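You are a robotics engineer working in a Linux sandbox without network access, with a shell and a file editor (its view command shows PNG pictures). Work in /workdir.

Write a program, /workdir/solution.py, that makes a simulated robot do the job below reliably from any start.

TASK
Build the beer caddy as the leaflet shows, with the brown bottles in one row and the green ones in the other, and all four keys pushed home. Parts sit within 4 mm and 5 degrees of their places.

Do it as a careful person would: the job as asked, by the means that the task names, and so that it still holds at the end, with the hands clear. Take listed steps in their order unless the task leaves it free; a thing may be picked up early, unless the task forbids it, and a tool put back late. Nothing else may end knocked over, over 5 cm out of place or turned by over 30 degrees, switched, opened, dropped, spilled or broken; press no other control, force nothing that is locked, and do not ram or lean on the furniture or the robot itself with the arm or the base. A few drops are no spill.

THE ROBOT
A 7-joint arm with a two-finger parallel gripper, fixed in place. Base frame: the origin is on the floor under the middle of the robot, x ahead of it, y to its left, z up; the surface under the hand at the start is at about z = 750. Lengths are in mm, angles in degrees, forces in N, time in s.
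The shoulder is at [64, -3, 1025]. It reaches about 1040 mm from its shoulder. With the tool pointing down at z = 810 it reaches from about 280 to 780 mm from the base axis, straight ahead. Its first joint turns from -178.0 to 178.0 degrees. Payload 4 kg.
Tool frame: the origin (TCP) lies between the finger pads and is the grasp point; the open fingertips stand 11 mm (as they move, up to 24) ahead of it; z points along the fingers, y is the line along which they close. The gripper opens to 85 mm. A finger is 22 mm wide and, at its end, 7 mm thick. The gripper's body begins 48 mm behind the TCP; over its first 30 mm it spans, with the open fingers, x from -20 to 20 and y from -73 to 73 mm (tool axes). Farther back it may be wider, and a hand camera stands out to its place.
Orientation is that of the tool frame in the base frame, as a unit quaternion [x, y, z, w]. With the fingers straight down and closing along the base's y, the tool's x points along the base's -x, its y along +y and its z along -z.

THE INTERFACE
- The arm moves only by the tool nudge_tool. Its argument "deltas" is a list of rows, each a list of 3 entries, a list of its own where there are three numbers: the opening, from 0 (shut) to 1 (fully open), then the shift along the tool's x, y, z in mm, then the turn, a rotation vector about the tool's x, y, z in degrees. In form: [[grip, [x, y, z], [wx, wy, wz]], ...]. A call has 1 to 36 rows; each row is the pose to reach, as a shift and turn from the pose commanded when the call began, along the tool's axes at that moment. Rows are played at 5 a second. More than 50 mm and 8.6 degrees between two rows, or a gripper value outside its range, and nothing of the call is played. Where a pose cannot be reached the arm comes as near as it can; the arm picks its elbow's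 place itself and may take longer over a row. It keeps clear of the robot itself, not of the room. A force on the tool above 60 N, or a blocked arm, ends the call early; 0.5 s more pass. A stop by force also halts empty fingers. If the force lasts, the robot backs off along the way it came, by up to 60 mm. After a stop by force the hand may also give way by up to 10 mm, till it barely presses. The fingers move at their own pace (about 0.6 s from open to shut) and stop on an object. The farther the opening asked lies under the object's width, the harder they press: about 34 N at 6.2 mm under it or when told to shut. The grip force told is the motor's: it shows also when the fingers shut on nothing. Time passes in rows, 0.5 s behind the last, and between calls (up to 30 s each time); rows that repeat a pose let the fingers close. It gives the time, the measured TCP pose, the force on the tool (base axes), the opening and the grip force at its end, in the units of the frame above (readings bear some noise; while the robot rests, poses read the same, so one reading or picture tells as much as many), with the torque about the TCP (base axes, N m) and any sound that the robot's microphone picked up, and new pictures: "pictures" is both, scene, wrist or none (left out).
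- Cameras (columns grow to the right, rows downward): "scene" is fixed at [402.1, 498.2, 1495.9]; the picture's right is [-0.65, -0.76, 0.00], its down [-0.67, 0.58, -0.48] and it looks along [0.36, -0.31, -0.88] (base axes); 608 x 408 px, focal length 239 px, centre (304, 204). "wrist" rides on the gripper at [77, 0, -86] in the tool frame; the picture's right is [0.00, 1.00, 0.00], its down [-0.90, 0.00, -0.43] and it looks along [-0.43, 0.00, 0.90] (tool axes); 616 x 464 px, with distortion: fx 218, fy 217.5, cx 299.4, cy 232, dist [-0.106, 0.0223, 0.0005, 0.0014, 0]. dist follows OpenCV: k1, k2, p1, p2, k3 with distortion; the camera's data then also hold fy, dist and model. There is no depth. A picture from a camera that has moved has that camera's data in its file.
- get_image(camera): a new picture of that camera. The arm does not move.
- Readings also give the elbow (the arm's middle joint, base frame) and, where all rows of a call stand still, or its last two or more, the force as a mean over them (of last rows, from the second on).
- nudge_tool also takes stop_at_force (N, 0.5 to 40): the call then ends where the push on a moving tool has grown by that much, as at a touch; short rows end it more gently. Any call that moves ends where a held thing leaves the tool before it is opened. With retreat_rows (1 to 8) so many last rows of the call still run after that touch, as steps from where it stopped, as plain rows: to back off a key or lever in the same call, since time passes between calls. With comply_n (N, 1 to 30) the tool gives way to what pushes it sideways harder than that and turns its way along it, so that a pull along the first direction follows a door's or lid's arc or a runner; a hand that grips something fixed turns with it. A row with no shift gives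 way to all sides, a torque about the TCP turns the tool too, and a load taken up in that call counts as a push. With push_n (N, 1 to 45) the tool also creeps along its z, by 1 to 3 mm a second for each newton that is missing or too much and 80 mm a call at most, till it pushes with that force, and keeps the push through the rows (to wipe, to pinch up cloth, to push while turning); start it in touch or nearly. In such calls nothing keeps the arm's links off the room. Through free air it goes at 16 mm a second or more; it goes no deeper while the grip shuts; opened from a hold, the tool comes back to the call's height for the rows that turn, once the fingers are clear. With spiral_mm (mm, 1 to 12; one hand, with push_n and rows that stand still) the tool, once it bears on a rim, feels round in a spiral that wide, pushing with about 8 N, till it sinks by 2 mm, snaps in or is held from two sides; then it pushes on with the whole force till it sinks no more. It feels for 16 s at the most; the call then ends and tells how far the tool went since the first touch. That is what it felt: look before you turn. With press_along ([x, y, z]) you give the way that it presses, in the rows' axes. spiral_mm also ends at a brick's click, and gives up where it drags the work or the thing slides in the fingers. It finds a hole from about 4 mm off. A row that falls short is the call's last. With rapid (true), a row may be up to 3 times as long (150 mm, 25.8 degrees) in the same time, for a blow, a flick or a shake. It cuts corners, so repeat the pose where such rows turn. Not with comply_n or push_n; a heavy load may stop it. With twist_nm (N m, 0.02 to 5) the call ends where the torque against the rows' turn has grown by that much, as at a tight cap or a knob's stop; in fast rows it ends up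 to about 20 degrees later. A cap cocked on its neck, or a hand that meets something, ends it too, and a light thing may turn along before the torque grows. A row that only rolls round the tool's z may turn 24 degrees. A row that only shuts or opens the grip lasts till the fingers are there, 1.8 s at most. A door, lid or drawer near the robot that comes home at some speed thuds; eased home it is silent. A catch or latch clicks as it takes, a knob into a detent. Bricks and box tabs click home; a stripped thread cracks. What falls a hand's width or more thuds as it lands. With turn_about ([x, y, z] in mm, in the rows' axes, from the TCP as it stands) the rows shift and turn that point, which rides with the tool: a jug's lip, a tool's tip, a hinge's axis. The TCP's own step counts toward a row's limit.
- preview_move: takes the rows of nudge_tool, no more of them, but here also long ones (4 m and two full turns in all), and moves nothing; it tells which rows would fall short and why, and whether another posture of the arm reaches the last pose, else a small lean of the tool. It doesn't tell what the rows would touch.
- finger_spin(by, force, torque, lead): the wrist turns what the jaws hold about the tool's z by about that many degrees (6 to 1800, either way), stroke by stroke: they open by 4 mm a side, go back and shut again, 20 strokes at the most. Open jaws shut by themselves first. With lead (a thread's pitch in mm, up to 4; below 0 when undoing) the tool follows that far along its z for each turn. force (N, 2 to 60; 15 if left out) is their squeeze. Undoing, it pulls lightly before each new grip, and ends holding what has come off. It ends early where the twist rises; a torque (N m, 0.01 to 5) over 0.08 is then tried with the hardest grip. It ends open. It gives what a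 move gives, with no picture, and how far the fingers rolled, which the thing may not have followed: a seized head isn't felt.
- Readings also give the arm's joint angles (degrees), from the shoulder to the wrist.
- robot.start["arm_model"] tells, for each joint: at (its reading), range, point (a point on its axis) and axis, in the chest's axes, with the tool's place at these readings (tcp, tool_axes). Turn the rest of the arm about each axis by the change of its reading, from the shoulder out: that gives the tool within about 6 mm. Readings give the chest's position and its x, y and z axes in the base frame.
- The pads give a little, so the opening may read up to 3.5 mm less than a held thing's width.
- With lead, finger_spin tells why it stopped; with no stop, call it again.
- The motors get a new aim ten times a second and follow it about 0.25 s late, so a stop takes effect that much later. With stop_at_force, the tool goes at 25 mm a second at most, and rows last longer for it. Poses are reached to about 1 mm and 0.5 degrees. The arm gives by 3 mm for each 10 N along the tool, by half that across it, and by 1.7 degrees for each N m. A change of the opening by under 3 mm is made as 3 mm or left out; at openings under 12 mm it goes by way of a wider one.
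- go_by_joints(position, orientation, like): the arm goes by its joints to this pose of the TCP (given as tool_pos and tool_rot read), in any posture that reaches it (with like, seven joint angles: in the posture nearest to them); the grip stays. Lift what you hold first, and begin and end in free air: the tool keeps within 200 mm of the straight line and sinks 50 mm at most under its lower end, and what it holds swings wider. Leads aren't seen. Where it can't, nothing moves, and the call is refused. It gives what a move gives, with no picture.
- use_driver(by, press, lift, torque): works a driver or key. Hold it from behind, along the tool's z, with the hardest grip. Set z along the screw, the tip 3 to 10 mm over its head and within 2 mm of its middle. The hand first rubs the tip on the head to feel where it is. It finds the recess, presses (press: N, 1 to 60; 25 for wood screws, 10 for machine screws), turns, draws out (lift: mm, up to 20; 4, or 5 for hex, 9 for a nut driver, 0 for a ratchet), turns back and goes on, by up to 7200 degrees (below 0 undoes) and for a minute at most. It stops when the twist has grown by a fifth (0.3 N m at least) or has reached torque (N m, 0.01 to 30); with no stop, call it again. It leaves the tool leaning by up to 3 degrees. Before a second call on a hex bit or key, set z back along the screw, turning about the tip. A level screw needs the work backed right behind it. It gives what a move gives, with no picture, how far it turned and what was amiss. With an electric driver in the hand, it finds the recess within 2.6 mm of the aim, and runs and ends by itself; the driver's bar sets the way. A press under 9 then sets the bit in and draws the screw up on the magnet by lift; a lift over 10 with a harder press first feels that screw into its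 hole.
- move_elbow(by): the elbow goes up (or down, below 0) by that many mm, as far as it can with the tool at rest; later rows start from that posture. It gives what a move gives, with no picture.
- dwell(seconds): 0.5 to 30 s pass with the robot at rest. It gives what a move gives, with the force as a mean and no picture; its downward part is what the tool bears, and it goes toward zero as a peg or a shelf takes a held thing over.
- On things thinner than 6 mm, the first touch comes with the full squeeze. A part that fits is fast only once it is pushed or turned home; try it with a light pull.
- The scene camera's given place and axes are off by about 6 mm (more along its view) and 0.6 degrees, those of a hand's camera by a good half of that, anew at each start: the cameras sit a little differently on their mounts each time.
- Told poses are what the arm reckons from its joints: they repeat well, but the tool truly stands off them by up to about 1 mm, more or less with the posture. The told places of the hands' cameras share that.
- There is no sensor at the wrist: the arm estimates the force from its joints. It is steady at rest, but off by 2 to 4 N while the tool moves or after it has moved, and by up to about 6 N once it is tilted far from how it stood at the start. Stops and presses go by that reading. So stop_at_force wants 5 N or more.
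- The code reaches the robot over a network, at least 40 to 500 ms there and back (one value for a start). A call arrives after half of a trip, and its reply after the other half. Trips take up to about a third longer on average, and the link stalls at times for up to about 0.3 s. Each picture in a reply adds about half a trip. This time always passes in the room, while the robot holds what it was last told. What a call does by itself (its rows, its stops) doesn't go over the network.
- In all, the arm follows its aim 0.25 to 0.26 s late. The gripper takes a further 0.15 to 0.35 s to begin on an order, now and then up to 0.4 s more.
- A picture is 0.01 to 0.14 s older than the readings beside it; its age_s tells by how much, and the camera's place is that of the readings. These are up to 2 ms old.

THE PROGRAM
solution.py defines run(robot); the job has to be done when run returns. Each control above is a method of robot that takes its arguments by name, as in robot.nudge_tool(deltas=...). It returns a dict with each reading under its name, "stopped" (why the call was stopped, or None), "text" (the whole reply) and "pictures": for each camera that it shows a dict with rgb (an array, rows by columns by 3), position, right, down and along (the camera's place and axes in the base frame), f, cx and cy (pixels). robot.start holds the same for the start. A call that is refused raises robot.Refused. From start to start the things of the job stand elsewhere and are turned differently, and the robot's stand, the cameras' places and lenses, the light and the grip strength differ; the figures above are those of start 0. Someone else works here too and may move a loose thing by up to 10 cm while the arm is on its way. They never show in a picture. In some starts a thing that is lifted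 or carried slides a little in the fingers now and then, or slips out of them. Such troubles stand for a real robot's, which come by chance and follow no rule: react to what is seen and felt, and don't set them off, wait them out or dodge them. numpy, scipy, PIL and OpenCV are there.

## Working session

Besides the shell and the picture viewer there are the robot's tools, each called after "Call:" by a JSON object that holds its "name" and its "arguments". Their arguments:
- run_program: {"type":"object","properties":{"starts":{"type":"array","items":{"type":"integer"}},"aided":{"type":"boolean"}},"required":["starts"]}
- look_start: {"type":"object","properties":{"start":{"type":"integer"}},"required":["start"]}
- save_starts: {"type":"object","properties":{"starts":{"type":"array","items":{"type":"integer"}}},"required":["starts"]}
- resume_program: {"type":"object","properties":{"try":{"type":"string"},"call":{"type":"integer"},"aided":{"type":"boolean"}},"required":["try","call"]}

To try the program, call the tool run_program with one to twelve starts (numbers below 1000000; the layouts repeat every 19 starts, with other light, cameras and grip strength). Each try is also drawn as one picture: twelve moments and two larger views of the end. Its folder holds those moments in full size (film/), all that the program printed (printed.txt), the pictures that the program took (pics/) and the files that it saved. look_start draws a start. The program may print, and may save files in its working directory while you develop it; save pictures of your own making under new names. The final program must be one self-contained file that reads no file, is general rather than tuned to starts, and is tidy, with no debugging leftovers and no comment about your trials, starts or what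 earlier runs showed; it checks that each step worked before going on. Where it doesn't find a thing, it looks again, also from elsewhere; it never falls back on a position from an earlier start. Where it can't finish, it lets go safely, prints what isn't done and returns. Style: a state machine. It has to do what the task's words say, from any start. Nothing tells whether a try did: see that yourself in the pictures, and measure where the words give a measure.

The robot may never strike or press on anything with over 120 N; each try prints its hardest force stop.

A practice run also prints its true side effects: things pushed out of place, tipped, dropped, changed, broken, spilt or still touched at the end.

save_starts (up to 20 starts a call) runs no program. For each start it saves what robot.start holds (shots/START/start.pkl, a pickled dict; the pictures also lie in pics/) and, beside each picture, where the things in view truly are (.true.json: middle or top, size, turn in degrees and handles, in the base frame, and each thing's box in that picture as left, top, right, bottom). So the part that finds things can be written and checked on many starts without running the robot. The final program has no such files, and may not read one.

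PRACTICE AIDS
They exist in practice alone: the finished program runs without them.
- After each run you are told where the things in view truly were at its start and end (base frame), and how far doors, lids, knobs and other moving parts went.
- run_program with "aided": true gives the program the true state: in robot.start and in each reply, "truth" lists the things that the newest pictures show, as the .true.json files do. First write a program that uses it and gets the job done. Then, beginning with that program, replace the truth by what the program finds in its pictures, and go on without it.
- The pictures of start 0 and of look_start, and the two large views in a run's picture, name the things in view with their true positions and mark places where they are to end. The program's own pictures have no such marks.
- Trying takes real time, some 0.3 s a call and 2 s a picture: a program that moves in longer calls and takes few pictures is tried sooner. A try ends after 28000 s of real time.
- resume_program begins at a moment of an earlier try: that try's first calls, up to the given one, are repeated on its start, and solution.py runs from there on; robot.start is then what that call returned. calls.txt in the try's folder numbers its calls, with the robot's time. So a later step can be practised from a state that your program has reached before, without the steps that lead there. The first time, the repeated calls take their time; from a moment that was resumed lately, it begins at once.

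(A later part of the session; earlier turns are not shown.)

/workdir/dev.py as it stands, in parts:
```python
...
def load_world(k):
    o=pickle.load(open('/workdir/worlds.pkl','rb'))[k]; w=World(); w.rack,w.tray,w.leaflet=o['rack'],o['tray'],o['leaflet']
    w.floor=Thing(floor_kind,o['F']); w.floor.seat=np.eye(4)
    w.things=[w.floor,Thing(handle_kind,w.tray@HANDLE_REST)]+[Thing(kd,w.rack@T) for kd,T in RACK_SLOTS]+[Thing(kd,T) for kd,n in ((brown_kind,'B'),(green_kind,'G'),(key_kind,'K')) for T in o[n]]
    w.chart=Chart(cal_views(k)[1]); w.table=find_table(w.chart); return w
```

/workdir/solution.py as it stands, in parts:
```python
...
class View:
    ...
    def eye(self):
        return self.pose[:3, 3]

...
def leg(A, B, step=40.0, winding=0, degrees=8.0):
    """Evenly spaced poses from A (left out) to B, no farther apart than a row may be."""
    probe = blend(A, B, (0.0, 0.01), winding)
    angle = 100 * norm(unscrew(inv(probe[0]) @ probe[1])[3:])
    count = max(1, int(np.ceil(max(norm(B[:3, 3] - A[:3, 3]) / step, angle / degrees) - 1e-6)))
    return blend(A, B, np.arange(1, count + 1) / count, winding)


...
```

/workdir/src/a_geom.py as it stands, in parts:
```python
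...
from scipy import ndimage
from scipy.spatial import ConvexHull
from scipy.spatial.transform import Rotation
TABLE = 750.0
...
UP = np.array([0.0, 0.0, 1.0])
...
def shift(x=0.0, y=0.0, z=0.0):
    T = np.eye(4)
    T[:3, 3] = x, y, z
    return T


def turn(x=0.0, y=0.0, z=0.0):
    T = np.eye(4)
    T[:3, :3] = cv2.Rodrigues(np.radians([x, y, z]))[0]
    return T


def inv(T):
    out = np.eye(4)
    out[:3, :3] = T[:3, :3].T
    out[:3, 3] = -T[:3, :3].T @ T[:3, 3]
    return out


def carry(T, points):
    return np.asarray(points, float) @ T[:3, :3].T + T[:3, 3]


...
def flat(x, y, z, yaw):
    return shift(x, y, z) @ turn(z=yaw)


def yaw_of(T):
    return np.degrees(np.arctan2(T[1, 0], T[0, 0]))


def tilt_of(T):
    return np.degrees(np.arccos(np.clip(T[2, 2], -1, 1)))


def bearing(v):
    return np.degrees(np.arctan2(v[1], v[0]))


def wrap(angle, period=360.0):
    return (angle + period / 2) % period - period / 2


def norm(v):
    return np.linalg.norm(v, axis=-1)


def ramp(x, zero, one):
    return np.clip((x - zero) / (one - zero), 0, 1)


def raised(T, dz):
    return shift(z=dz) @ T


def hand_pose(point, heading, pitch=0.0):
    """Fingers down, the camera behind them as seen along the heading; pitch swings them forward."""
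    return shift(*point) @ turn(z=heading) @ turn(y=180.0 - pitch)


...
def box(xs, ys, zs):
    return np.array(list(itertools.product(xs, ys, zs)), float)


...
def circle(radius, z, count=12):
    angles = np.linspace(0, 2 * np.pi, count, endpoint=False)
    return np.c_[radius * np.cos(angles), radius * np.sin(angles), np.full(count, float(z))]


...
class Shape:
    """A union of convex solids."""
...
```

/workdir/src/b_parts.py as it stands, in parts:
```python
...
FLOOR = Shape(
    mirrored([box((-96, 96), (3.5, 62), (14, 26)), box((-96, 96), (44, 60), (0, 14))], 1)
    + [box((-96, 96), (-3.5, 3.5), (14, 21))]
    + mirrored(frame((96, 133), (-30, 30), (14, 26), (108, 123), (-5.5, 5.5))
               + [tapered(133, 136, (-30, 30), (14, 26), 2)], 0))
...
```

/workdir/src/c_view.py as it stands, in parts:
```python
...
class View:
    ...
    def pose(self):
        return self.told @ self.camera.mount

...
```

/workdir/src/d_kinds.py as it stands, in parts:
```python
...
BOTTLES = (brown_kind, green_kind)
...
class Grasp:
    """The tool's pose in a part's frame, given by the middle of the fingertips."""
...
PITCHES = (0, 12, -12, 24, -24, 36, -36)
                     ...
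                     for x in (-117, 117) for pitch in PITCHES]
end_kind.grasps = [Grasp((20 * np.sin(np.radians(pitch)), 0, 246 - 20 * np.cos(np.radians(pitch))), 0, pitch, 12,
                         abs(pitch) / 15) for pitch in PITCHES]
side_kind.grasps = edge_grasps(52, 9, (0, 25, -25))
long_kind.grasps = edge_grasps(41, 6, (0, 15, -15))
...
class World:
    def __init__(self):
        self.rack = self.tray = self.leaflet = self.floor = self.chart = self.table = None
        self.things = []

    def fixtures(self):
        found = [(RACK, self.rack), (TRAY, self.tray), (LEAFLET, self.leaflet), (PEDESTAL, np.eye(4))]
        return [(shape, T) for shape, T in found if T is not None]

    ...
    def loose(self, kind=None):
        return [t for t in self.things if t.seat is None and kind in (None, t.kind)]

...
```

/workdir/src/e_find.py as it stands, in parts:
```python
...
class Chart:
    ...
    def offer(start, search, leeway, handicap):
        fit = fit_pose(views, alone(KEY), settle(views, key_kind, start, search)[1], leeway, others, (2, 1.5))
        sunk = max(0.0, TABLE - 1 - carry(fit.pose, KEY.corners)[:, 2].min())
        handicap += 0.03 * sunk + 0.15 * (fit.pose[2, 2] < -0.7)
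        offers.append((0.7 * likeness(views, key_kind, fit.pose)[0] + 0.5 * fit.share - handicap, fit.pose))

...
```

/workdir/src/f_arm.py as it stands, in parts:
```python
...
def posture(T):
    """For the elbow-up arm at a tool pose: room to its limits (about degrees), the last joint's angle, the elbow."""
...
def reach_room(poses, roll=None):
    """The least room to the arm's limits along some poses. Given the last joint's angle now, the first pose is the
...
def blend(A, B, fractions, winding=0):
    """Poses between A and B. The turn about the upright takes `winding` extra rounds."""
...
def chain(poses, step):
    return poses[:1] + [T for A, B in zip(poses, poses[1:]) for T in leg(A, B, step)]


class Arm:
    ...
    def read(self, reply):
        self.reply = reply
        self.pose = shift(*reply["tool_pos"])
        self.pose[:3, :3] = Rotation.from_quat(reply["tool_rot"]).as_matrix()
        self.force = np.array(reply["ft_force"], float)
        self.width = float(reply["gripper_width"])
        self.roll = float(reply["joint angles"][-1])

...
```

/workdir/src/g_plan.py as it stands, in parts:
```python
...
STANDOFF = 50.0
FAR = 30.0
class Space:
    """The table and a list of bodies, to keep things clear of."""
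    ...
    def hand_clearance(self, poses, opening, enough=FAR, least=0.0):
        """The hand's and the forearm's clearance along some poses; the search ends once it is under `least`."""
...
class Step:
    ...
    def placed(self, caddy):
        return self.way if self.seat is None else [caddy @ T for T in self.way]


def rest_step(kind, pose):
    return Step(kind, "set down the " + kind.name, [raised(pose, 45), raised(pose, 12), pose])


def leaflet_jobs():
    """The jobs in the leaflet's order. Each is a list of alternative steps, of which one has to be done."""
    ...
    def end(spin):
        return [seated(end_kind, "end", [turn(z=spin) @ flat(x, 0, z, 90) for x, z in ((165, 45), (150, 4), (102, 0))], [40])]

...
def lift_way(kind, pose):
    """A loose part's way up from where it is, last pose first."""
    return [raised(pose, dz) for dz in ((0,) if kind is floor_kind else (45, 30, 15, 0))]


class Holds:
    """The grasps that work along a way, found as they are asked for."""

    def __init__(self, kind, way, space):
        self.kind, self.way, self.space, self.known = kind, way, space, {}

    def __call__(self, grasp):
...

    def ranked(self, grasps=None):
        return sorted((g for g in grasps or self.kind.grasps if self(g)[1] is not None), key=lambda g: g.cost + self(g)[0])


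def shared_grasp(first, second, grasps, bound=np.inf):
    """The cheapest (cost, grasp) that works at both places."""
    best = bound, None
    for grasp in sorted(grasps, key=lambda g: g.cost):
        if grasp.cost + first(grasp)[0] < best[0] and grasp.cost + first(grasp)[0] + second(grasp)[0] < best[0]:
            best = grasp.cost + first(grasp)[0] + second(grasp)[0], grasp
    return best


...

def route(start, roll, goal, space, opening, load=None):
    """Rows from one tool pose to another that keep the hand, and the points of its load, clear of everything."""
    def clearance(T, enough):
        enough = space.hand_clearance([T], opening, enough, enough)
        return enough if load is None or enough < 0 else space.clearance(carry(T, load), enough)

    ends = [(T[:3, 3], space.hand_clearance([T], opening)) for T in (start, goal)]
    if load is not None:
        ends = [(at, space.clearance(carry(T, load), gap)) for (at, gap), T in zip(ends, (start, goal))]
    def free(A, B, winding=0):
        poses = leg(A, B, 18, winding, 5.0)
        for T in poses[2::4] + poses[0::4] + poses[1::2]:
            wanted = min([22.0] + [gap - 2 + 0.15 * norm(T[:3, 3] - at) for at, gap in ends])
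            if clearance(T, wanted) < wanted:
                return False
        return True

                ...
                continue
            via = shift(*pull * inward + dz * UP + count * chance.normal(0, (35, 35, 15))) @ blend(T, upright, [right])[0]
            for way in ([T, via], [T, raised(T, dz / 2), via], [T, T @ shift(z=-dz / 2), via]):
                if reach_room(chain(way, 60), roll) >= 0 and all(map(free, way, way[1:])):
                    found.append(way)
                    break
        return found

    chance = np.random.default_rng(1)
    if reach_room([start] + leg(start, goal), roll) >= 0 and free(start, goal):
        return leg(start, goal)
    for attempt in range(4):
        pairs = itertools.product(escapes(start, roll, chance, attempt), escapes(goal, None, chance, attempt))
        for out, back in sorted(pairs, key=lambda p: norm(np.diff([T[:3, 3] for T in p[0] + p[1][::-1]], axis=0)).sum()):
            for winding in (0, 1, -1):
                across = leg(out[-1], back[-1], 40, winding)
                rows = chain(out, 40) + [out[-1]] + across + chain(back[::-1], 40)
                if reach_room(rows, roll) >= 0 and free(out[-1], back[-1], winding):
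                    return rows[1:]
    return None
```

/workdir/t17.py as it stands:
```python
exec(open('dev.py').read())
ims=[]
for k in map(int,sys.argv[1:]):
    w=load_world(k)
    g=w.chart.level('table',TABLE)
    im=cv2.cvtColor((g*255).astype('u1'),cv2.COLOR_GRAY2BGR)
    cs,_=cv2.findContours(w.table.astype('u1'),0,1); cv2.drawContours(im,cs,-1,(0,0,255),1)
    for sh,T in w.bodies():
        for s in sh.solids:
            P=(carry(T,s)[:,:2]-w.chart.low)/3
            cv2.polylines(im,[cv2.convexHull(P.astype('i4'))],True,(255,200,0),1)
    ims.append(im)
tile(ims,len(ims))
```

```bash
cd /workdir && python3 - <<'E'
s=open('src/g_plan.py').read()
a=s.index('def shared_grasp('); b=s.index('def route(')
s=s[:a]+'''def shared_grasp(places, bound=np.inf):
    """The cheapest (cost, grasp) that works at all of some places, given as Holds."""
    best = bound, None
    for grasp in sorted(places[0].kind.grasps, key=lambda g: g.cost):
        cost = grasp.cost
        for holds in places:
            cost += holds(grasp)[0] if cost < best[0] else 0
        if cost < best[0]:
            best = cost, grasp
    return best


def step_holds(step, caddy, space):
    return Holds(step.kind, chain(step.placed(caddy), 16), space)


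def on_bare_table(world, points):
    cells = np.round((points[:, :2] - world.chart.low) / world.chart.cell).astype(int)
    return np.all((cells >= 0) & (cells < world.table.shape[::-1])) and world.table[cells[:, 1], cells[:, 0]].all()


def choose_site(world, jobs):
    """A place for the caddy at which the awkward steps can be done."""
    bodies = world.bodies([world.floor] + [t for t in world.things if t.kind in BOTTLES and tilt_of(t.pose) > 45])
    space, offers = Space(bodies), []
    plan = box(np.linspace(-165, 165, 34), np.linspace(-92, 92, 19), [12])
    middle = (carry(world.rack, (0, 66, 0))[1] + carry(world.tray, (0, -80, 0))[1]) / 2
    for x, y, yaw in box(range(370, 621, 25), middle + np.arange(-60, 61, 20), range(0, 180, 10)):
        site = flat(x, y, TABLE, yaw)
        clearance = space.clearance(carry(site, plan), 40, False)
        if clearance > 5 and on_bare_table(world, carry(site, plan)):
            across = abs(wrap(yaw - bearing((x, y)) - 90, 180))
            offers.append((2 * ramp(clearance, 40, 5) ** 2 + (across / 40) ** 2 + ((x - 490) / 120) ** 2, site))
    best, tried = (np.inf, None), 0
    for cost, site in sorted(offers, key=lambda offer: offer[0]):
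        for index in (2, 3, 0, 1, 15, 16, 17):
            if cost < best[0]:
                built = [(FLOOR, site)] + [(job[0].kind.shape, site @ job[0].seat) for job in jobs[:index]]
                there = Space((bodies if index < 15 else world.fixtures()) + built)
                cost += min(shared_grasp([step_holds(step, site, there)])[0] for step in jobs[index])
        best = min(best, (cost, site), key=lambda offer: offer[0])
        tried += best[1] is not None
        if tried > 25:
            break
    return best[1]


class Transfer:
    """One move of a part. At both ends the tool's pose is the part's pose, times a symmetry, times the grasp."""

    def __init__(self, thing, step, grasp, source, target):
        self.thing, self.step, self.grasp = thing, step, grasp
        self.take, self.put = source(grasp)[1], target(grasp)[1]


def resting_places(world, thing, space, count=30):
    """Steps that stand a part up on a free bit of the table."""
    spots, ring = [], np.vstack([circle(r, 5) for r in (0, 30)]) + thing.shape.centre * (1, 1, 0)
    for spot in box(range(300, 781, 30), range(-660, 661, 30), [TABLE]):
        if 330 < norm(spot[:2]) < 760 and on_bare_table(world, spot + 1.5 * ring):
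            clearance = space.clearance(spot + ring, 110, False)
            if clearance > 25:
                spots.append((abs(norm(spot[:2]) - 520) / 150 + norm(spot - thing.middle) / 500 - clearance / 50, spot))
    chosen = []
    for _, spot in sorted(spots, key=lambda offer: offer[0]):
        if len(chosen) < count and all(norm(spot - other) > 50 for other in chosen):
            chosen.append(spot)
    yaws = (0,) if thing.kind in BOTTLES else (0, 45, 90, 135)
    return [rest_step(thing.kind, flat(*spot, yaw + bearing(spot))) for spot in chosen for yaw in yaws]


def plan_transfer(world, things, steps, shunned=()):
    """The best move of one of the things along one of the steps; else a move after which there is such a one."""
    caddy, best = world.floor.pose, (np.inf, None)
    spaces = {thing: Space(world.bodies([thing])) for thing in things}
    sources = {thing: Holds(thing.kind, lift_way(thing.kind, thing.pose), spaces[thing], shunned) for thing in things}
    targets = {(thing, step): step_holds(step, caddy, spaces[thing]) for thing in things for step in steps}
    for (thing, step), target in targets.items():
        cost, grasp = shared_grasp([sources[thing], target], best[0])
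        if grasp:
            best = cost, Transfer(thing, step, grasp, sources[thing], target)
    for thing in things if best[1] is None else ():
        for rest in resting_places(world, thing, spaces[thing]):
            stopover = step_holds(rest, caddy, spaces[thing])
            cost, grasp = shared_grasp([sources[thing], stopover], best[0])
            onward = min(shared_grasp([targets[thing, step], stopover], best[0] - cost)[0] for step in steps) if grasp else 0
            if grasp and cost + onward < best[0] - 1e-6:
                best = cost + onward, Transfer(thing, rest, grasp, sources[thing], stopover)
    return best[1]


'''+s[b:]
s=s.replace('''    def __init__(self, kind, way, space):
        self.kind, self.way, self.space, self.known = kind, way, space, {}
''','''    def __init__(self, kind, way, space, shunned=()):
        self.kind, self.way, self.space = kind, way, space
        self.known = {grasp: (np.inf, None) for grasp in shunned}
''')
a=s.index('\n    def ranked('); b=s.index('\n\ndef shared_grasp(')
s=s[:a]+s[b:]
open('src/g_plan.py','w').write(s)
E
cat > t19.py <<'E'
exec(open('dev.py').read())
import time
def simulate(k,verbose):
    w=load_world(k); jobs=leaflet_jobs(); t0=time.time(); site=choose_site(w,jobs)
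    print('==',k,'site',None if site is None else (int(site[0,3]),int(site[1,3]),round(yaw_of(site))),'%.0fs'%(time.time()-t0),flush=True)
    if site is None: return
    here=hand_pose((470,-150,1130),75); roll=posture(here)[1]
    def go(goal,opening,space,load=None):
        nonlocal here,roll
        t=time.time(); r=route(here,roll,goal,space,opening,load); here=goal; roll=posture(goal)[1]
        return 'NOROUTE' if r is None else '%d rows %.1fs'%(len(r),time.time()-t)
    todo=[[rest_step(floor_kind,site)]]+jobs
    i=0;n=0
    while i<len(todo) and n<40:
        n+=1; steps=todo[i]; t0=time.time(); things=[w.floor] if i==0 else w.loose(steps[0].kind)
        tr=plan_transfer(w,things,steps) if things else None
        if tr is None:
            print('  ',i-1,steps[0].title,'NO PLAN %.0fs'%(time.time()-t0),[(int(tilt_of(t.pose)),t.middle.round()) for t in things])
            if not things: i+=1; continue
            th=things[0]; st=steps[0]
        else:
            th,st,g=tr.thing,tr.step,tr.grasp; dt=time.time()-t0
            T=th.pose@tr.take@g.hold; a=go(T@shift(z=-STANDOFF),g.opening,Space(w.bodies()))
            here=raised(T,45); way=[P@tr.put@g.hold for P in st.placed(w.floor.pose)]
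            b=go(way[0],g.width,Space(w.bodies([th])),carry(inv(g.hold),th.shape.surface)); here=way[-1]@shift(z=-STANDOFF); roll=posture(here)[1]
            lean=lambda T:int(np.degrees(np.arccos(-T[2,2])))
            if verbose or 'NO' in a+b or st.seat is None or dt>8 or max(lean(T),lean(way[-1]))>42: print('  ',i-1,st.title,'tilt',int(tilt_of(th.pose)),'g',th.kind.grasps.index(g),'lean',lean(T),lean(way[-1]),'plan %.1fs'%dt,a,'|',b,flush=True)
        if st.seat is None: th.pose=st.way[-1]
        else: th.seat=st.seat; th.pose=w.floor.pose@st.seat
        i+= st in steps
for k in map(int,sys.argv[2:]): simulate(k,int(sys.argv[1]))
E
python3 t19.py 1 0
```

```text
== 0 site (445, 99, 90) 11s
   -1 set down the floor tilt 0 g 0 lean 0 0 plan 0.1s 17 rows 0.0s | 9 rows 0.0s
   0 end NO PLAN 0s [(0, array([ 533., -294.,  892.])), (0, array([ 529., -338.,  892.]))]
   1 end tilt 0 g 0 lean 0 0 plan 0.0s NOROUTE | 15 rows 0.1s
   2 set down the key tilt 0 g 32 lean 0 0 plan 8.0s 28 rows 0.3s | 28 rows 0.7s
   2 floor key tilt 0 g 8 lean 25 25 plan 0.7s 12 rows 0.0s | 21 rows 1.2s
   3 set down the key tilt 0 g 32 lean 0 0 plan 5.4s 8 rows 0.0s | 27 rows 0.4s
   3 floor key tilt 0 g 8 lean 25 25 plan 0.5s 12 rows 0.0s | 37 rows 1.9s
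   4 side tilt 0 g 0 lean 0 0 plan 0.1s 16 rows 0.1s | 25 rows 0.6s
   5 side tilt 0 g 0 lean 0 0 plan 0.0s 23 rows 0.7s | 25 rows 0.6s
   6 long divider tilt 0 g 7 lean 0 0 plan 0.1s 21 rows 0.6s | 19 rows 0.2s
   7 short divider tilt 0 g 0 lean 0 2 plan 0.1s NOROUTE | 19 rows 0.3s
   8 short divider tilt 0 g 0 lean 0 2 plan 0.0s 19 rows 0.2s | 18 rows 0.2s
   9 brown bottle tilt 0 g 0 lean 0 0 plan 0.4s NOROUTE | 19 rows 0.7s
   10 brown bottle tilt 0 g 2 lean 12 12 plan 0.2s 22 rows 0.2s | 23 rows 0.4s
   11 brown bottle tilt 0 g 4 lean 24 24 plan 0.4s 18 rows 0.3s | 20 rows 0.6s
   12 green bottle tilt 0 g 1 lean 11 11 plan 0.6s 26 rows 0.3s | 51 rows 1.0s
   13 green bottle tilt 0 g 4 lean 24 24 plan 0.3s 26 rows 0.2s | 29 rows 0.4s
   14 green bottle tilt 0 g 6 lean 35 35 plan 0.1s 18 rows 0.1s | 23 rows 0.3s
   15 handle tilt 0 g 0 lean 0 0 plan 0.1s 37 rows 0.6s | 48 rows 0.8s
   16 handle key tilt 0 g 4 lean 15 15 plan 0.3s 28 rows 0.3s | 12 rows 0.1s
   17 handle key tilt 0 g 12 lean 32 32 plan 0.2s 18 rows 0.1s | 39 rows 0.3s
```

```bash
cd /workdir && cat > t20.py <<'E'
exec(open('dev.py').read())
k=int(sys.argv[1]); w=load_world(k)
for th in w.loose(key_kind):
    print(th.middle.round(),int(tilt_of(th.pose)),round(yaw_of(th.pose)))
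    sp=Space(w.bodies([th]))
    for gi in (0,8,9,10,12,13,14,16,17):
        g=key_kind.grasps[gi]; out=[]
        for spin in key_kind.symmetries:
            T=th.pose@spin@g.hold; out.append('room %.0f roll %.0f clr %.1f'%(*posture(T)[:2],sp.hand_clearance([T],g.opening,9,-9)))
        print('   ',gi,out)
E
python3 t20.py 0
```

```text
[546. 341. 780.] 0 67
    0 ['room 48 roll 32 clr -0.7', 'room 46 roll -148 clr 1.4']
    8 ['room -1 roll 0 clr -6.4', 'room 15 roll -102 clr 1.3']
    9 ['room -1 roll 0 clr -5.0', 'room 15 roll 78 clr 1.3']
    10 ['room 3 roll 26 clr -10.4', 'room 15 roll -103 clr -1.1']
    12 ['room -1 roll 0 clr -6.6', 'room 13 roll -71 clr 1.3']
    13 ['room -1 roll 0 clr -6.6', 'room 13 roll 109 clr 1.3']
    14 ['room -1 roll 0 clr -0.5', 'room 13 roll -73 clr -2.0']
    16 ['room -1 roll 0 clr -10.0', 'room 19 roll -41 clr 1.2']
    17 ['room -1 roll 0 clr -10.0', 'room 19 roll 139 clr 1.2']
[449. 329. 780.] 0 48
    0 ['room 37 roll 8 clr 1.4', 'room 35 roll -172 clr 1.4']
    8 ['room 24 roll 6 clr -19.9', 'room -5 roll -82 clr 1.3']
    9 ['room 24 roll -174 clr 1.5', 'room -5 roll 98 clr 1.3']
    10 ['room 26 roll 5 clr -17.1', 'room -5 roll -89 clr 5.9']
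    12 ['room 11 roll 6 clr -2.7', 'room -16 roll -13 clr 1.3']
    13 ['room 11 roll -174 clr -2.7', 'room -16 roll 167 clr 1.3']
    14 ['room 14 roll 6 clr -20.8', 'room -15 roll -14 clr 5.9']
    16 ['room -1 roll 0 clr -8.4', 'room -24 roll -3 clr 1.8']
    17 ['room -1 roll 0 clr -8.4', 'room -24 roll 177 clr 1.8']
[439. 284. 772.] 0 54
    0 ['room 31 roll 17 clr -0.0', 'room 30 roll -162 clr 4.9']
    8 ['room 33 roll 11 clr 2.5', 'room 1 roll -50 clr 6.1']
    9 ['room 33 roll -169 clr 2.5', 'room 1 roll 130 clr 6.1']
    10 ['room 34 roll 11 clr 0.3', 'room 0 roll -53 clr 3.8']
    12 ['room 22 roll 11 clr -7.9', 'room 1 roll -15 clr 7.5']
    13 ['room 22 roll -169 clr 2.6', 'room 1 roll 165 clr 7.5']
    14 ['room 24 roll 11 clr -2.7', 'room 0 roll -15 clr 3.7']
    16 ['room 8 roll 11 clr -16.6', 'room -8 roll -1 clr 9.0']
    17 ['room 8 roll -169 clr -2.8', 'room -8 roll 179 clr 9.0']
[717. 402. 772.] 0 148
    0 ['room -1 roll 0 clr -13.2', 'room -1 roll 0 clr 9.0']
    8 ['room 1 roll 101 clr -15.9', 'room -1 roll 0 clr 9.0']
    9 ['room 1 roll -79 clr -15.5', 'room -1 roll 0 clr 9.0']
    10 ['room 0 roll 102 clr -16.4', 'room -1 roll 0 clr 9.0']
    12 ['room 6 roll 93 clr -13.6', 'room -1 roll 0 clr 7.6']
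    13 ['room 6 roll -87 clr -16.7', 'room -1 roll 0 clr 7.6']
    14 ['room 5 roll 94 clr -15.5', 'room -1 roll 0 clr 8.9']
    16 ['room 10 roll 85 clr -6.3', 'room -1 roll 0 clr -27.0']
    17 ['room 10 roll -95 clr -18.3', 'room -1 roll 0 clr -27.0']
```

```bash
cd /workdir && python3 - <<'E'
s=open('src/d_kinds.py').read()
s=s.replace("246 - 20 * np.cos","250 - 20 * np.cos")
open('src/d_kinds.py','w').write(s)
s=open('src/g_plan.py').read()
s=s.replace("gap - 2 + 0.15 * norm(T[:3, 3] - at) for","gap - 1.5 + 0.15 * norm((T[:3, 3] - at) * (1, 1, 0)) for")
s=s.replace("rows = chain(out, 40) + [out[-1]] + across + chain(back[::-1], 40)","rows = chain(out, paces[0]) + [out[-1]] + across + chain(back[::-1], paces[1])")
s=s.replace("""    chance = np.random.default_rng(1)
    if reach_room([start] + leg(start, goal), roll) >= 0 and free(start, goal):
        return leg(start, goal)
""","""    chance = np.random.default_rng(1)
    paces = [20 + 20 * ramp(gap, 10, 25) for _, gap in ends]
    if reach_room([start] + leg(start, goal), roll) >= 0 and free(start, goal):
        return leg(start, goal, min(paces))
""")
open('src/g_plan.py','w').write(s)
E
(python3 t19.py 0 0 1 2 3 4 5 6 7 8 9 > v/o1.txt 2>&1 &  OMP_NUM_THREADS=1 python3 t19.py 0 10 11 12 13 14 15 16 17 18 > v/o2.txt 2>&1; wait); cat v/o1.txt v/o2.txt
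```

```text
== 0 site (445, 99, 90) 11s
   -1 set down the floor tilt 0 g 0 lean 0 0 plan 0.1s 17 rows 0.0s | 9 rows 0.0s
   2 set down the key tilt 0 g 32 lean 0 0 plan 8.2s 29 rows 0.2s | 28 rows 0.6s
   3 set down the key tilt 0 g 32 lean 0 0 plan 5.3s 8 rows 0.0s | 32 rows 0.7s
== 1 site (420, 10, 90) 5s
   -1 set down the floor tilt 0 g 0 lean 0 0 plan 0.0s 10 rows 0.0s | 16 rows 0.0s
   3 set down the key tilt 0 g 6 lean 15 15 plan 2.9s 14 rows 0.2s | 28 rows 2.0s
   12 green bottle tilt 0 g 0 lean 0 0 plan 0.4s 30 rows 0.2s | NOROUTE
   17 set down the key tilt 90 g 25 lean 19 70 plan 0.9s 23 rows 0.3s | 24 rows 0.4s
== 2 site (420, -50, 90) 11s
   -1 set down the floor tilt 0 g 0 lean 0 0 plan 0.0s 18 rows 0.0s | 16 rows 0.0s
   2 set down the key tilt 0 g 2 lean 0 0 plan 5.4s 17 rows 0.1s | 11 rows 0.0s
   3 set down the key tilt 0 g 2 lean 0 0 plan 4.1s 32 rows 0.2s | 36 rows 0.6s
   9 brown bottle tilt 0 g 0 lean 0 0 plan 0.1s 25 rows 0.2s | NOROUTE
   11 brown bottle NO PLAN 0s [(90, array([762., 297., 776.]))]
   12 green bottle tilt 0 g 0 lean 0 0 plan 0.5s 19 rows 0.1s | NOROUTE
   13 green bottle tilt 0 g 0 lean 0 0 plan 0.3s 29 rows 0.1s | NOROUTE
   17 set down the key tilt 90 g 50 lean 40 50 plan 3.0s 18 rows 0.3s | 20 rows 0.3s
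== 3 site (595, 17, 80) 3s
   -1 set down the floor tilt 0 g 7 lean 0 0 plan 0.0s 15 rows 0.0s | 14 rows 0.0s
   2 floor key tilt 0 g 8 lean 25 25 plan 0.3s NOROUTE | 37 rows 1.1s
   3 set down the key tilt 0 g 2 lean 0 0 plan 1.3s 20 rows 0.3s | 36 rows 0.4s
   5 side tilt 0 g 0 lean 0 0 plan 0.0s 21 rows 0.2s | NOROUTE
   16 handle key NO PLAN 0s [(90, array([483., 161., 757.])), (90, array([659., 200., 769.]))]
   17 handle key NO PLAN 0s [(90, array([659., 200., 769.]))]
== 4 site (420, -90, 90) 5s
   -1 set down the floor tilt 0 g 0 lean 0 0 plan 0.0s 8 rows 0.0s | 3 rows 0.0s
   3 set down the key tilt 0 g 36 lean 15 15 plan 2.9s 10 rows 0.0s | 27 rows 1.5s
   12 green bottle tilt 0 g 0 lean 0 0 plan 0.5s 32 rows 0.1s | NOROUTE
== 5 site (470, -49, 90) 9s
   -1 set down the floor tilt 0 g 0 lean 0 0 plan 0.0s 11 rows 0.0s | 9 rows 0.0s
   0 end tilt 0 g 0 lean 0 0 plan 0.0s 20 rows 0.1s | NOROUTE
   11 brown bottle tilt 0 g 0 lean 0 0 plan 0.4s 29 rows 0.1s | NOROUTE
   12 green bottle tilt 0 g 0 lean 0 0 plan 0.5s 18 rows 0.1s | NOROUTE
   13 green bottle tilt 0 g 0 lean 0 0 plan 0.3s 27 rows 0.1s | NOROUTE
   17 handle key NO PLAN 0s [(90, array([280., 211., 761.]))]
== 6 site (470, -101, 90) 9s
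   -1 set down the floor tilt 0 g 0 lean 0 0 plan 0.0s 17 rows 0.0s | 15 rows 0.0s
   11 brown bottle tilt 0 g 0 lean 0 0 plan 0.4s 29 rows 0.1s | NOROUTE
   12 green bottle tilt 0 g 0 lean 0 0 plan 0.4s 27 rows 0.1s | NOROUTE
   17 set down the key tilt 0 g 36 lean 15 15 plan 2.0s 11 rows 0.1s | 14 rows 0.2s
== 7 site None 7s
== 8 site (495, -40, 140) 4s
   -1 set down the floor tilt 0 g 0 lean 0 0 plan 0.0s 13 rows 0.0s | 5 rows 0.0s
   3 floor key NO PLAN 0s [(90, array([282., 128., 757.])), (90, array([565., 158., 769.])), (90, array([599., 130., 757.]))]
   16 handle key NO PLAN 0s [(90, array([565., 158., 769.])), (90, array([599., 130., 757.]))]
   17 handle key NO PLAN 0s [(90, array([599., 130., 757.]))]
== 9 site (470, 44, 90) 9s
   -1 set down the floor tilt 0 g 0 lean 0 0 plan 0.0s 10 rows 0.0s | 15 rows 0.0s
   12 green bottle tilt 0 g 0 lean 0 0 plan 0.6s 18 rows 0.1s | NOROUTE
   16 set down the key tilt 0 g 37 lean 14 14 plan 1.8s 23 rows 0.2s | 16 rows 0.0s
   17 set down the key tilt 0 g 2 lean 0 0 plan 1.2s 18 rows 0.3s | 16 rows 0.6s
== 10 site (520, -96, 90) 8s
   -1 set down the floor tilt 0 g 0 lean 0 0 plan 0.1s 14 rows 0.0s | 12 rows 0.0s
   3 set down the key tilt 0 g 2 lean 0 0 plan 5.5s 15 rows 0.2s | 31 rows 0.8s
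   14 green bottle tilt 82 g 4 lean 58 24 plan 0.6s 38 rows 0.4s | 22 rows 0.4s
== 11 site (420, -93, 90) 7s
   -1 set down the floor tilt 0 g 0 lean 0 0 plan 0.0s 14 rows 0.0s | 12 rows 0.0s
   2 floor key tilt 90 g 17 lean 50 40 plan 0.4s 57 rows 0.2s | 45 rows 0.3s
   3 set down the key tilt 0 g 2 lean 0 0 plan 4.2s 27 rows 0.3s | 29 rows 0.5s
   11 brown bottle tilt 0 g 0 lean 0 0 plan 0.2s 35 rows 0.1s | NOROUTE
   13 green bottle tilt 0 g 0 lean 0 0 plan 0.4s 29 rows 0.1s | NOROUTE
== 12 site (520, -48, 80) 9s
   -1 set down the floor tilt 0 g 0 lean 0 0 plan 0.0s 14 rows 0.0s | 10 rows 0.0s
   2 set down the key tilt 0 g 32 lean 0 0 plan 6.5s 18 rows 0.2s | 24 rows 0.7s
   3 set down the key tilt 0 g 36 lean 15 15 plan 3.8s 29 rows 0.3s | 35 rows 0.4s
   17 handle key NO PLAN 0s [(90, array([417., 114., 757.]))]
== 13 site (445, 93, 90) 8s
   -1 set down the floor tilt 0 g 0 lean 0 0 plan 0.0s 16 rows 0.0s | 10 rows 0.0s
   3 set down the key tilt 0 g 36 lean 15 15 plan 2.7s 21 rows 0.2s | 18 rows 0.5s
   17 handle key tilt 104 g 23 lean 44 59 plan 0.0s 20 rows 0.1s | 27 rows 0.3s
== 14 site (520, 4, 90) 6s
   -1 set down the floor tilt 0 g 0 lean 0 0 plan 0.0s 27 rows 0.0s | 1 rows 0.0s
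   3 set down the key tilt 0 g 32 lean 0 0 plan 1.5s 6 rows 0.0s | 34 rows 0.4s
   16 set down the key tilt 90 g 57 lean 10 80 plan 0.5s 20 rows 0.2s | 21 rows 0.2s
   17 handle key NO PLAN 0s [(90, array([717., 222., 757.]))]
== 15 site (470, 57, 90) 9s
   -1 set down the floor tilt 0 g 0 lean 0 0 plan 0.0s 12 rows 0.0s | 14 rows 0.0s
   17 handle key NO PLAN 0s [(90, array([314., 205., 757.]))]
== 16 site (495, -31, 90) 4s
   -1 set down the floor tilt 0 g 0 lean 0 0 plan 0.0s 17 rows 0.0s | 15 rows 0.0s
   0 end NO PLAN 0s [(0, array([ 608., -409.,  892.])), (0, array([ 612., -453.,  892.]))]
   16 set down the key tilt 0 g 2 lean 0 0 plan 1.3s 17 rows 0.3s | 20 rows 0.4s
   17 handle key NO PLAN 0s [(90, array([394., 172., 757.]))]
== 17 site (470, -97, 90) 9s
   -1 set down the floor tilt 0 g 0 lean 0 0 plan 0.0s 14 rows 0.0s | 12 rows 0.0s
   0 end NO PLAN 0s [(0, array([ 557., -491.,  892.])), (0, array([ 562., -535.,  892.]))]
   3 set down the key tilt 0 g 2 lean 0 0 plan 2.2s 17 rows 0.1s | 10 rows 0.0s
   10 brown bottle tilt 0 g 0 lean 0 0 plan 0.3s 33 rows 0.1s | NOROUTE
   12 green bottle tilt 0 g 0 lean 0 0 plan 0.3s 17 rows 0.1s | NOROUTE
== 18 site None 4s
```

```bash
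cd /workdir && python3 t17.py 7 18 8 3 12
```

```text
(no output)
```

View /workdir/v/a.png

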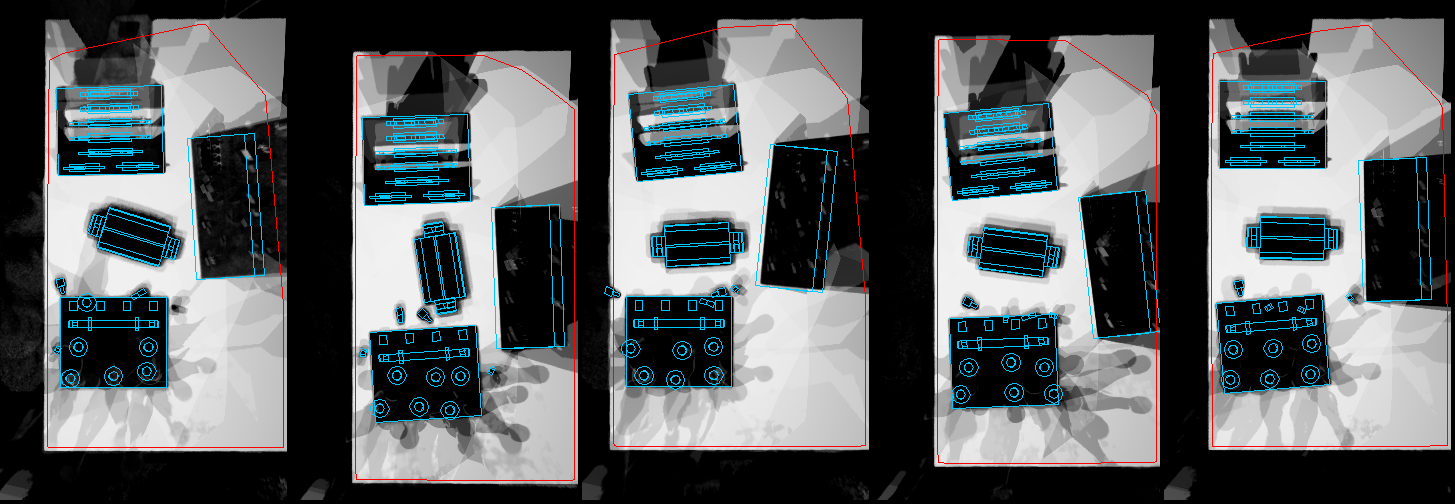

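```bash
cd /workdir && python3 - <<'E'
s=open('src/g_plan.py').read()
a=s.index('def choose_site(')
s=s[:a]+'''WORK_ZONE = Shape([box((-168, 168), (-92, 92), (0, 270)), box((-295, 295), (-72, 72), (80, 270))])


def within(zone, pose, things, margin=0.0):
    """The things that reach into a shape, or come that near to it."""
    space = Space([(zone, pose)])
    return [t for t in things if space.clearance(carry(t.pose, t.shape.surface), margin + 1, False) < margin]


def choose_site(world, jobs):
    """A place for the caddy at which the awkward steps can be done, with few things in the way."""
    movable = [t for t in world.loose() if t.kind in BOTTLES + (key_kind,)]
    bodies = world.bodies([world.floor] + movable)
    space, offers = Space(bodies), []
    plan = box(np.linspace(-165, 165, 34), np.linspace(-92, 92, 19), [12])
    middle = (carry(world.rack, (0, 66, 0))[1] + carry(world.tray, (0, -80, 0))[1]) / 2
    for x, y, yaw in box(range(370, 621, 25), middle + np.arange(-60, 61, 15), range(0, 180, 10)):
        site = flat(x, y, TABLE, yaw)
        across = abs(wrap(yaw - bearing((x, y)) - 90, 180))
        clearance = space.clearance(carry(site, plan), 30, False) if across < 65 else 0
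        if clearance > 5 and on_bare_table(world, carry(site, plan)):
            offers.append((2 * ramp(clearance, 30, 5) ** 2 + (across / 40) ** 2 + ((x - 490) / 120) ** 2
                           + 2 * len(within(WORK_ZONE, site, movable)), site))
    best, tried = (np.inf, None), 0
    for cost, site in sorted(offers, key=lambda offer: offer[0]):
        for index in (2, 3, 0, 1, 15, 16, 17):
            if cost < best[0]:
                built = [(FLOOR, site)] + [(job[0].kind.shape, site @ job[0].seat) for job in jobs[:index]]
                there = Space((bodies if index < 15 else world.fixtures()) + built)
                cost += min(shared_grasp([step_holds(step, site, there)])[0] for step in jobs[index])
        best = min(best, (cost, site), key=lambda offer: offer[0])
        tried += best[1] is not None
        if tried > 20:
            break
    return best[1]


class Transfer:
    """One move of a part. At both ends the tool's pose is the part's pose, times a symmetry, times the grasp."""

    def __init__(self, thing, step, grasp, source, target):
        self.thing, self.step, self.grasp = thing, step, grasp
        self.take, self.put = source(grasp)[1], target(grasp)[1]


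def free_spots(world, thing, count=14):
    """Roomy places on the bare table, outside the work zone."""
    space = Space(world.bodies([thing]) + [(WORK_ZONE, world.site)])
    radius = 25 + thing.shape.radius / 2
    offers, ring = [], np.vstack([circle(r, z) for r in (0, radius) for z in (5, thing.shape.high[2] / 2)])
    for spot in box(range(280, 781, 25), range(-650, 651, 25), [TABLE]):
        if 330 < norm(spot[:2]) < 770 and on_bare_table(world, spot + ring):
            clearance = space.clearance(spot + ring, 100, False)
            if clearance > 0:
                offers.append((abs(norm(spot[:2]) - 540) / 150 + norm(spot - thing.middle) / 600 - clearance / 40, spot))
    spots = []
    for _, spot in sorted(offers, key=lambda offer: offer[0]):
        if len(spots) < count and all(norm(spot - other) > 65 for other in spots):
            spots.append(spot)
    return spots


def rest_steps(thing, spot):
    """Steps that stand or lay a part down at a spot."""
    kind, steps = thing.kind, []
    rests = [(np.eye(4), 1 if kind in BOTTLES else 180)]
    if tilt_of(thing.pose) > 45 or kind is key_kind:
        rests += [(turn(y=90), 360)] * (kind in BOTTLES or kind is key_kind)
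        rests += [(turn(x=90), 360)] * (kind not in BOTTLES and abs(thing.pose[2, 1]) > 0.5)
    for rest, period in rests:
        corners = carry(rest, kind.shape.corners)
        centred = shift(*-carry(rest, kind.shape.centre)[:2], -corners[:, 2].min()) @ rest
        steps += [rest_step(kind, flat(*spot, bearing(spot) + yaw) @ centred) for yaw in range(0, period, 45)]
    return steps


def plan_transfer(world, things, steps, shunned=()):
    """The best move of one of the things along one of the steps; else a move to a stopover on the way there.

    `shunned` lists (thing, grasp) that are not to be tried again.
    """
    def first_move(source, goals, stopovers, depth, bound):
        best = bound, None
        for tried, group in enumerate(stopovers if depth else [goals]):
            for step, target in group:
                onward = first_move(target, goals, [group], 0, best[0])[0] if depth == 1 else 0
                cost, grasp = shared_grasp([source, target] if stopovers[1:] or depth else [target, source], best[0] - onward)
                if grasp and depth == 2:
                    onward = first_move(target, goals, [group], 1, best[0] - cost)[0]
                if grasp and cost + onward < best[0] - 1e-6:
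                    best = cost + onward, (step, grasp, source, target)
            if best[1] and tried > 3:
                break
        return best

    def options(thing):
        space = Space(world.bodies([thing]))

        def targets(ways):
            return [(step, step_holds(step, world.floor.pose, space)) for step in ways
                    if step.seat is not None or space.clearance(carry(step.way[-1], thing.shape.surface), 9, False) > 3]

        source = Holds(thing.kind, lift_way(thing.kind, thing.pose), space, [g for t, g in shunned if t is thing])
        return source, targets(steps), functools.cache(lambda: [targets(rest_steps(thing, spot))
                                                                for spot in free_spots(world, thing)])

    known, best = {thing: options(thing) for thing in things}, (np.inf, None)
    for depth in range(3):
        for thing, (source, goals, stopovers) in known.items():
            cost, move = first_move(source, goals, stopovers() if depth else [], depth, best[0])
            if move:
                best = cost, Transfer(thing, *move)
        if best[1]:
            return best[1]
    return None


def via_poses(ends, chance, count):
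    """Poses for a roadmap: above and behind its ends, and scattered over the way between them."""
    for T in ends:
        yield from (raised(T, dz) for dz in (30, 65, 110, 160, 220, 290))
        yield from (T @ shift(z=-back) for back in (30, 70))
    for _ in range(count):
        T, other = ends[::chance.choice((1, -1))]
        point = T[:3, 3] + chance.choice((0, 0, 1)) * chance.uniform() * (other[:3, 3] - T[:3, 3])
        wild = chance.uniform()
        point[:2] *= 1 + chance.uniform() * (470 / norm(point[:2]) - 1)
        point += wild * chance.normal(0, 40, 3) + chance.uniform(20, 330) * UP
        upright = hand_pose(point, bearing(T[:3, 1]) - 90 + wild ** 2 * chance.normal(0, 90))
        outward = np.cross(point, UP) / norm(point[:2]) * wild * chance.uniform(0, 40) * (norm(point[:2]) > 520)
        via = turn(*outward) @ blend(T, upright, [min(1.0, chance.uniform(0, 2))])[0]
        via[:3, 3] = point
        yield via


def route(start, roll, goal, space, opening, load=None):
    """Rows from one tool pose to another that keep the hand, and the points of its load, clear of everything."""
    def clearance(T, enough, least):
        enough = space.hand_clearance([T], opening, enough, least)
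        return enough if load is None or enough < least else space.clearance(carry(T, load), enough)

    def wanted(T):
        return min([22.0] + [gap - 1.5 + 0.15 * norm(T[:2, 3] - end[:2, 3]) for end, gap in gaps])

    def clear(T):
        return clearance(T, wanted(T), wanted(T)) >= wanted(T)

    @functools.cache
    def stretch(i, j):
        for winding in (0, 1, -1):
            if reach_room([nodes[i]] + leg(nodes[i], nodes[j], 40, winding), rolls[i]) >= 0:
                poses = leg(nodes[i], nodes[j], 14, winding, 4.0)
                if not all(map(clear, poses[2::4] + poses[0::4] + poses[1::2])):
                    return None
                pace = 16 + 24 * ramp(min(map(wanted, poses)), 5, 20)
                return leg(nodes[i], nodes[j], pace, winding) + [nodes[j]]
        return None

    gaps = [(T, clearance(T, FAR, -np.inf)) for T in (start, goal)]
    nodes, rolls = [start, goal], [roll, posture(goal)[1]]
    chance, barred = np.random.default_rng(1), []
    for count in (0, 60, 200):
        for T in via_poses((start, goal), chance, count) if count else ():
            if reach_room([T]) > 5 and clear(T):
                nodes.append(T)
                rolls.append(posture(T)[1])
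        places = np.array([np.r_[T[:3, 3], 150 * T[:3, 2], 1.5 * angle] for T, angle in zip(nodes, rolls)])
        lengths = 25 + norm(places[:, None] - places) ** 1.1
        for i, j in barred:
            lengths[i, j] = 0
        for _ in range(1 + 4 * count):
            before = csgraph.dijkstra(lengths, indices=0, return_predecessors=True)[1]
            path = [1]
            while path[0] > 0:
                path.insert(0, int(before[path[0]]))
            if path[0] < 0:
                break
            blocked = next((pair for pair in zip(path, path[1:]) if stretch(*pair) is None), None)
            if blocked is None:
                return [T for pair in zip(path, path[1:]) for T in stretch(*pair)]
            barred.append(blocked)
            lengths[blocked] = 0
    return None
'''
open('src/g_plan.py','w').write(s)
s=open('src/a_geom.py').read()
s=s.replace("from scipy.spatial import ConvexHull","from scipy.sparse import csgraph\nfrom scipy.spatial import ConvexHull")
open('src/a_geom.py','w').write(s)
s=open('src/d_kinds.py').read()
a=s.index('end_kind.grasps ='); b=s.index('side_kind.grasps =')
s=s[:a]+'''end_kind.grasps = [Grasp((x + 19 * np.sin(np.radians(pitch)), 0, z - 19 * np.cos(np.radians(pitch))), 0, pitch, 12,
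                         abs(pitch) / 15 + cost) for x, z, cost in ((0, 249, 0), (-13, 255, 1), (13, 255, 1)) for pitch in PITCHES]
'''+s[b:]
s=s.replace("self.floor = self.chart = self.table = None","self.floor = self.site = self.chart = self.table = None")
open('src/d_kinds.py','w').write(s)
s=open('t19.py').read()
s=s.replace("if site is None: return","if site is None: return\n    w.site=site")
s=s.replace("""        tr=plan_transfer""","""        small=[t for t in w.loose() if t.kind in BOTTLES+(key_kind,)]
        bl=within(WORK_ZONE,site,small)+(within(FLOOR,w.floor.pose,small,4) if i==0 else []) if i<5 else []
        if bl: things=bl[:1]; steps=[st for sp in free_spots(w,bl[0]) for st in rest_steps(bl[0],sp)]; print('   clear',bl[0].kind.name,bl[0].middle)
        tr=plan_transfer""").replace("i+= st in steps","i+= st in todo[i]")
s=s.replace("if verbose or 'NO' in a+b or st.seat is None or dt>8","if verbose or 'NO' in a+b or (st.seat is None and th is not w.floor) or dt>8 or max(float(q.split()[-1][:-1]) for q in (a,b))>5")
s=s.replace("b,flush=True)","b,'->',int(tilt_of(st.way[-1])),st.way[-1][:2,3].round(),flush=True)")
open('t19.py','w').write(s)
E
python3 --version; export OMP_NUM_THREADS=1;(python3 t19.py 0 0 1 2 3 4 5 6 7 8 9 > v/o1.txt 2>&1 &  python3 t19.py 0 10 11 12 13 14 15 16 17 18 > v/o2.txt 2>&1; wait); cat v/o1.txt v/o2.txt
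```

```text
Python 3.13.15
== 0 site (470, 99, 90) 11s
Traceback (most recent call last):
  File "/workdir/t19.py", line 35, in <module>
    for k in map(int,sys.argv[2:]): simulate(k,int(sys.argv[1]))
                                    ~~~~~~~~^^^^^^^^^^^^^^^^^^^^
  File "/workdir/t19.py", line 20, in simulate
    tr=plan_transfer(w,things,steps) if things else None
       ~~~~~~~~~~~~~^^^^^^^^^^^^^^^^
  File "<string>", line 1327, in plan_transfer
  File "<string>", line 1321, in <lambda>
  File "<string>", line 1286, in rest_steps
TypeError: can't multiply sequence by non-int of type 'numpy.bool'
== 10 site (520, -96, 90) 10s
   clear green bottle [286.74 -37.63 787.39]
   -1 set down the green bottle tilt 82 g 9 lean 16 0 plan 3.6s 11 rows 0.0s | 50 rows 3.7s -> 90 [424. 465.]
Traceback (most recent call last):
  File "/workdir/t19.py", line 35, in <module>
    for k in map(int,sys.argv[2:]): simulate(k,int(sys.argv[1]))
                                    ~~~~~~~~^^^^^^^^^^^^^^^^^^^^
  File "/workdir/t19.py", line 20, in simulate
    tr=plan_transfer(w,things,steps) if things else None
       ~~~~~~~~~~~~~^^^^^^^^^^^^^^^^
  File "<string>", line 1327, in plan_transfer
  File "<string>", line 1321, in <lambda>
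  File "<string>", line 1286, in rest_steps
TypeError: can't multiply sequence by non-int of type 'numpy.bool'
```

```bash
cd /workdir && python3 - <<'E'
s=open('src/g_plan.py').read()
s=s.replace("(kind not in BOTTLES and abs(thing.pose[2, 1]) > 0.5)","(kind not in BOTTLES and bool(abs(thing.pose[2, 1]) > 0.5))")
a=s.index("                onward = first_move(target, goals, [group], 0"); b=s.index("            if best[1] and tried > 3")
s=s[:a]+'''                cost, grasp = shared_grasp([source, target], best[0])
                if grasp and depth:
                    cost += first_move(target, goals, [group], depth - 1, best[0] - cost)[0]
                if cost < best[0] - 1e-6:
                    best = cost, (step, grasp, source, target)
'''+s[b:]
s=s.replace("""        for holds in places:
            cost +=""","""        for holds in sorted(places, key=lambda holds: grasp not in holds.known):
            cost +=""")
open('src/g_plan.py','w').write(s)
s=open('t19.py').read()
s=s.replace("for st in rest_steps(bl[0],sp)]","for st in rest_steps(bl[0],sp)[:1 if bl[0].kind in BOTTLES else None]]")
open('t19.py','w').write(s)
E
export OMP_NUM_THREADS=1;(python3 t19.py 0 0 1 2 3 4 5 6 7 8 9 > v/o1.txt 2>&1 &  python3 t19.py 0 10 11 12 13 14 15 16 17 18 > v/o2.txt 2>&1; wait); cat v/o1.txt v/o2.txt
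```

```text
Still running in the background as job /tmp/bash_jobs.1000/2f40067e6e49 (pid 2860).
```

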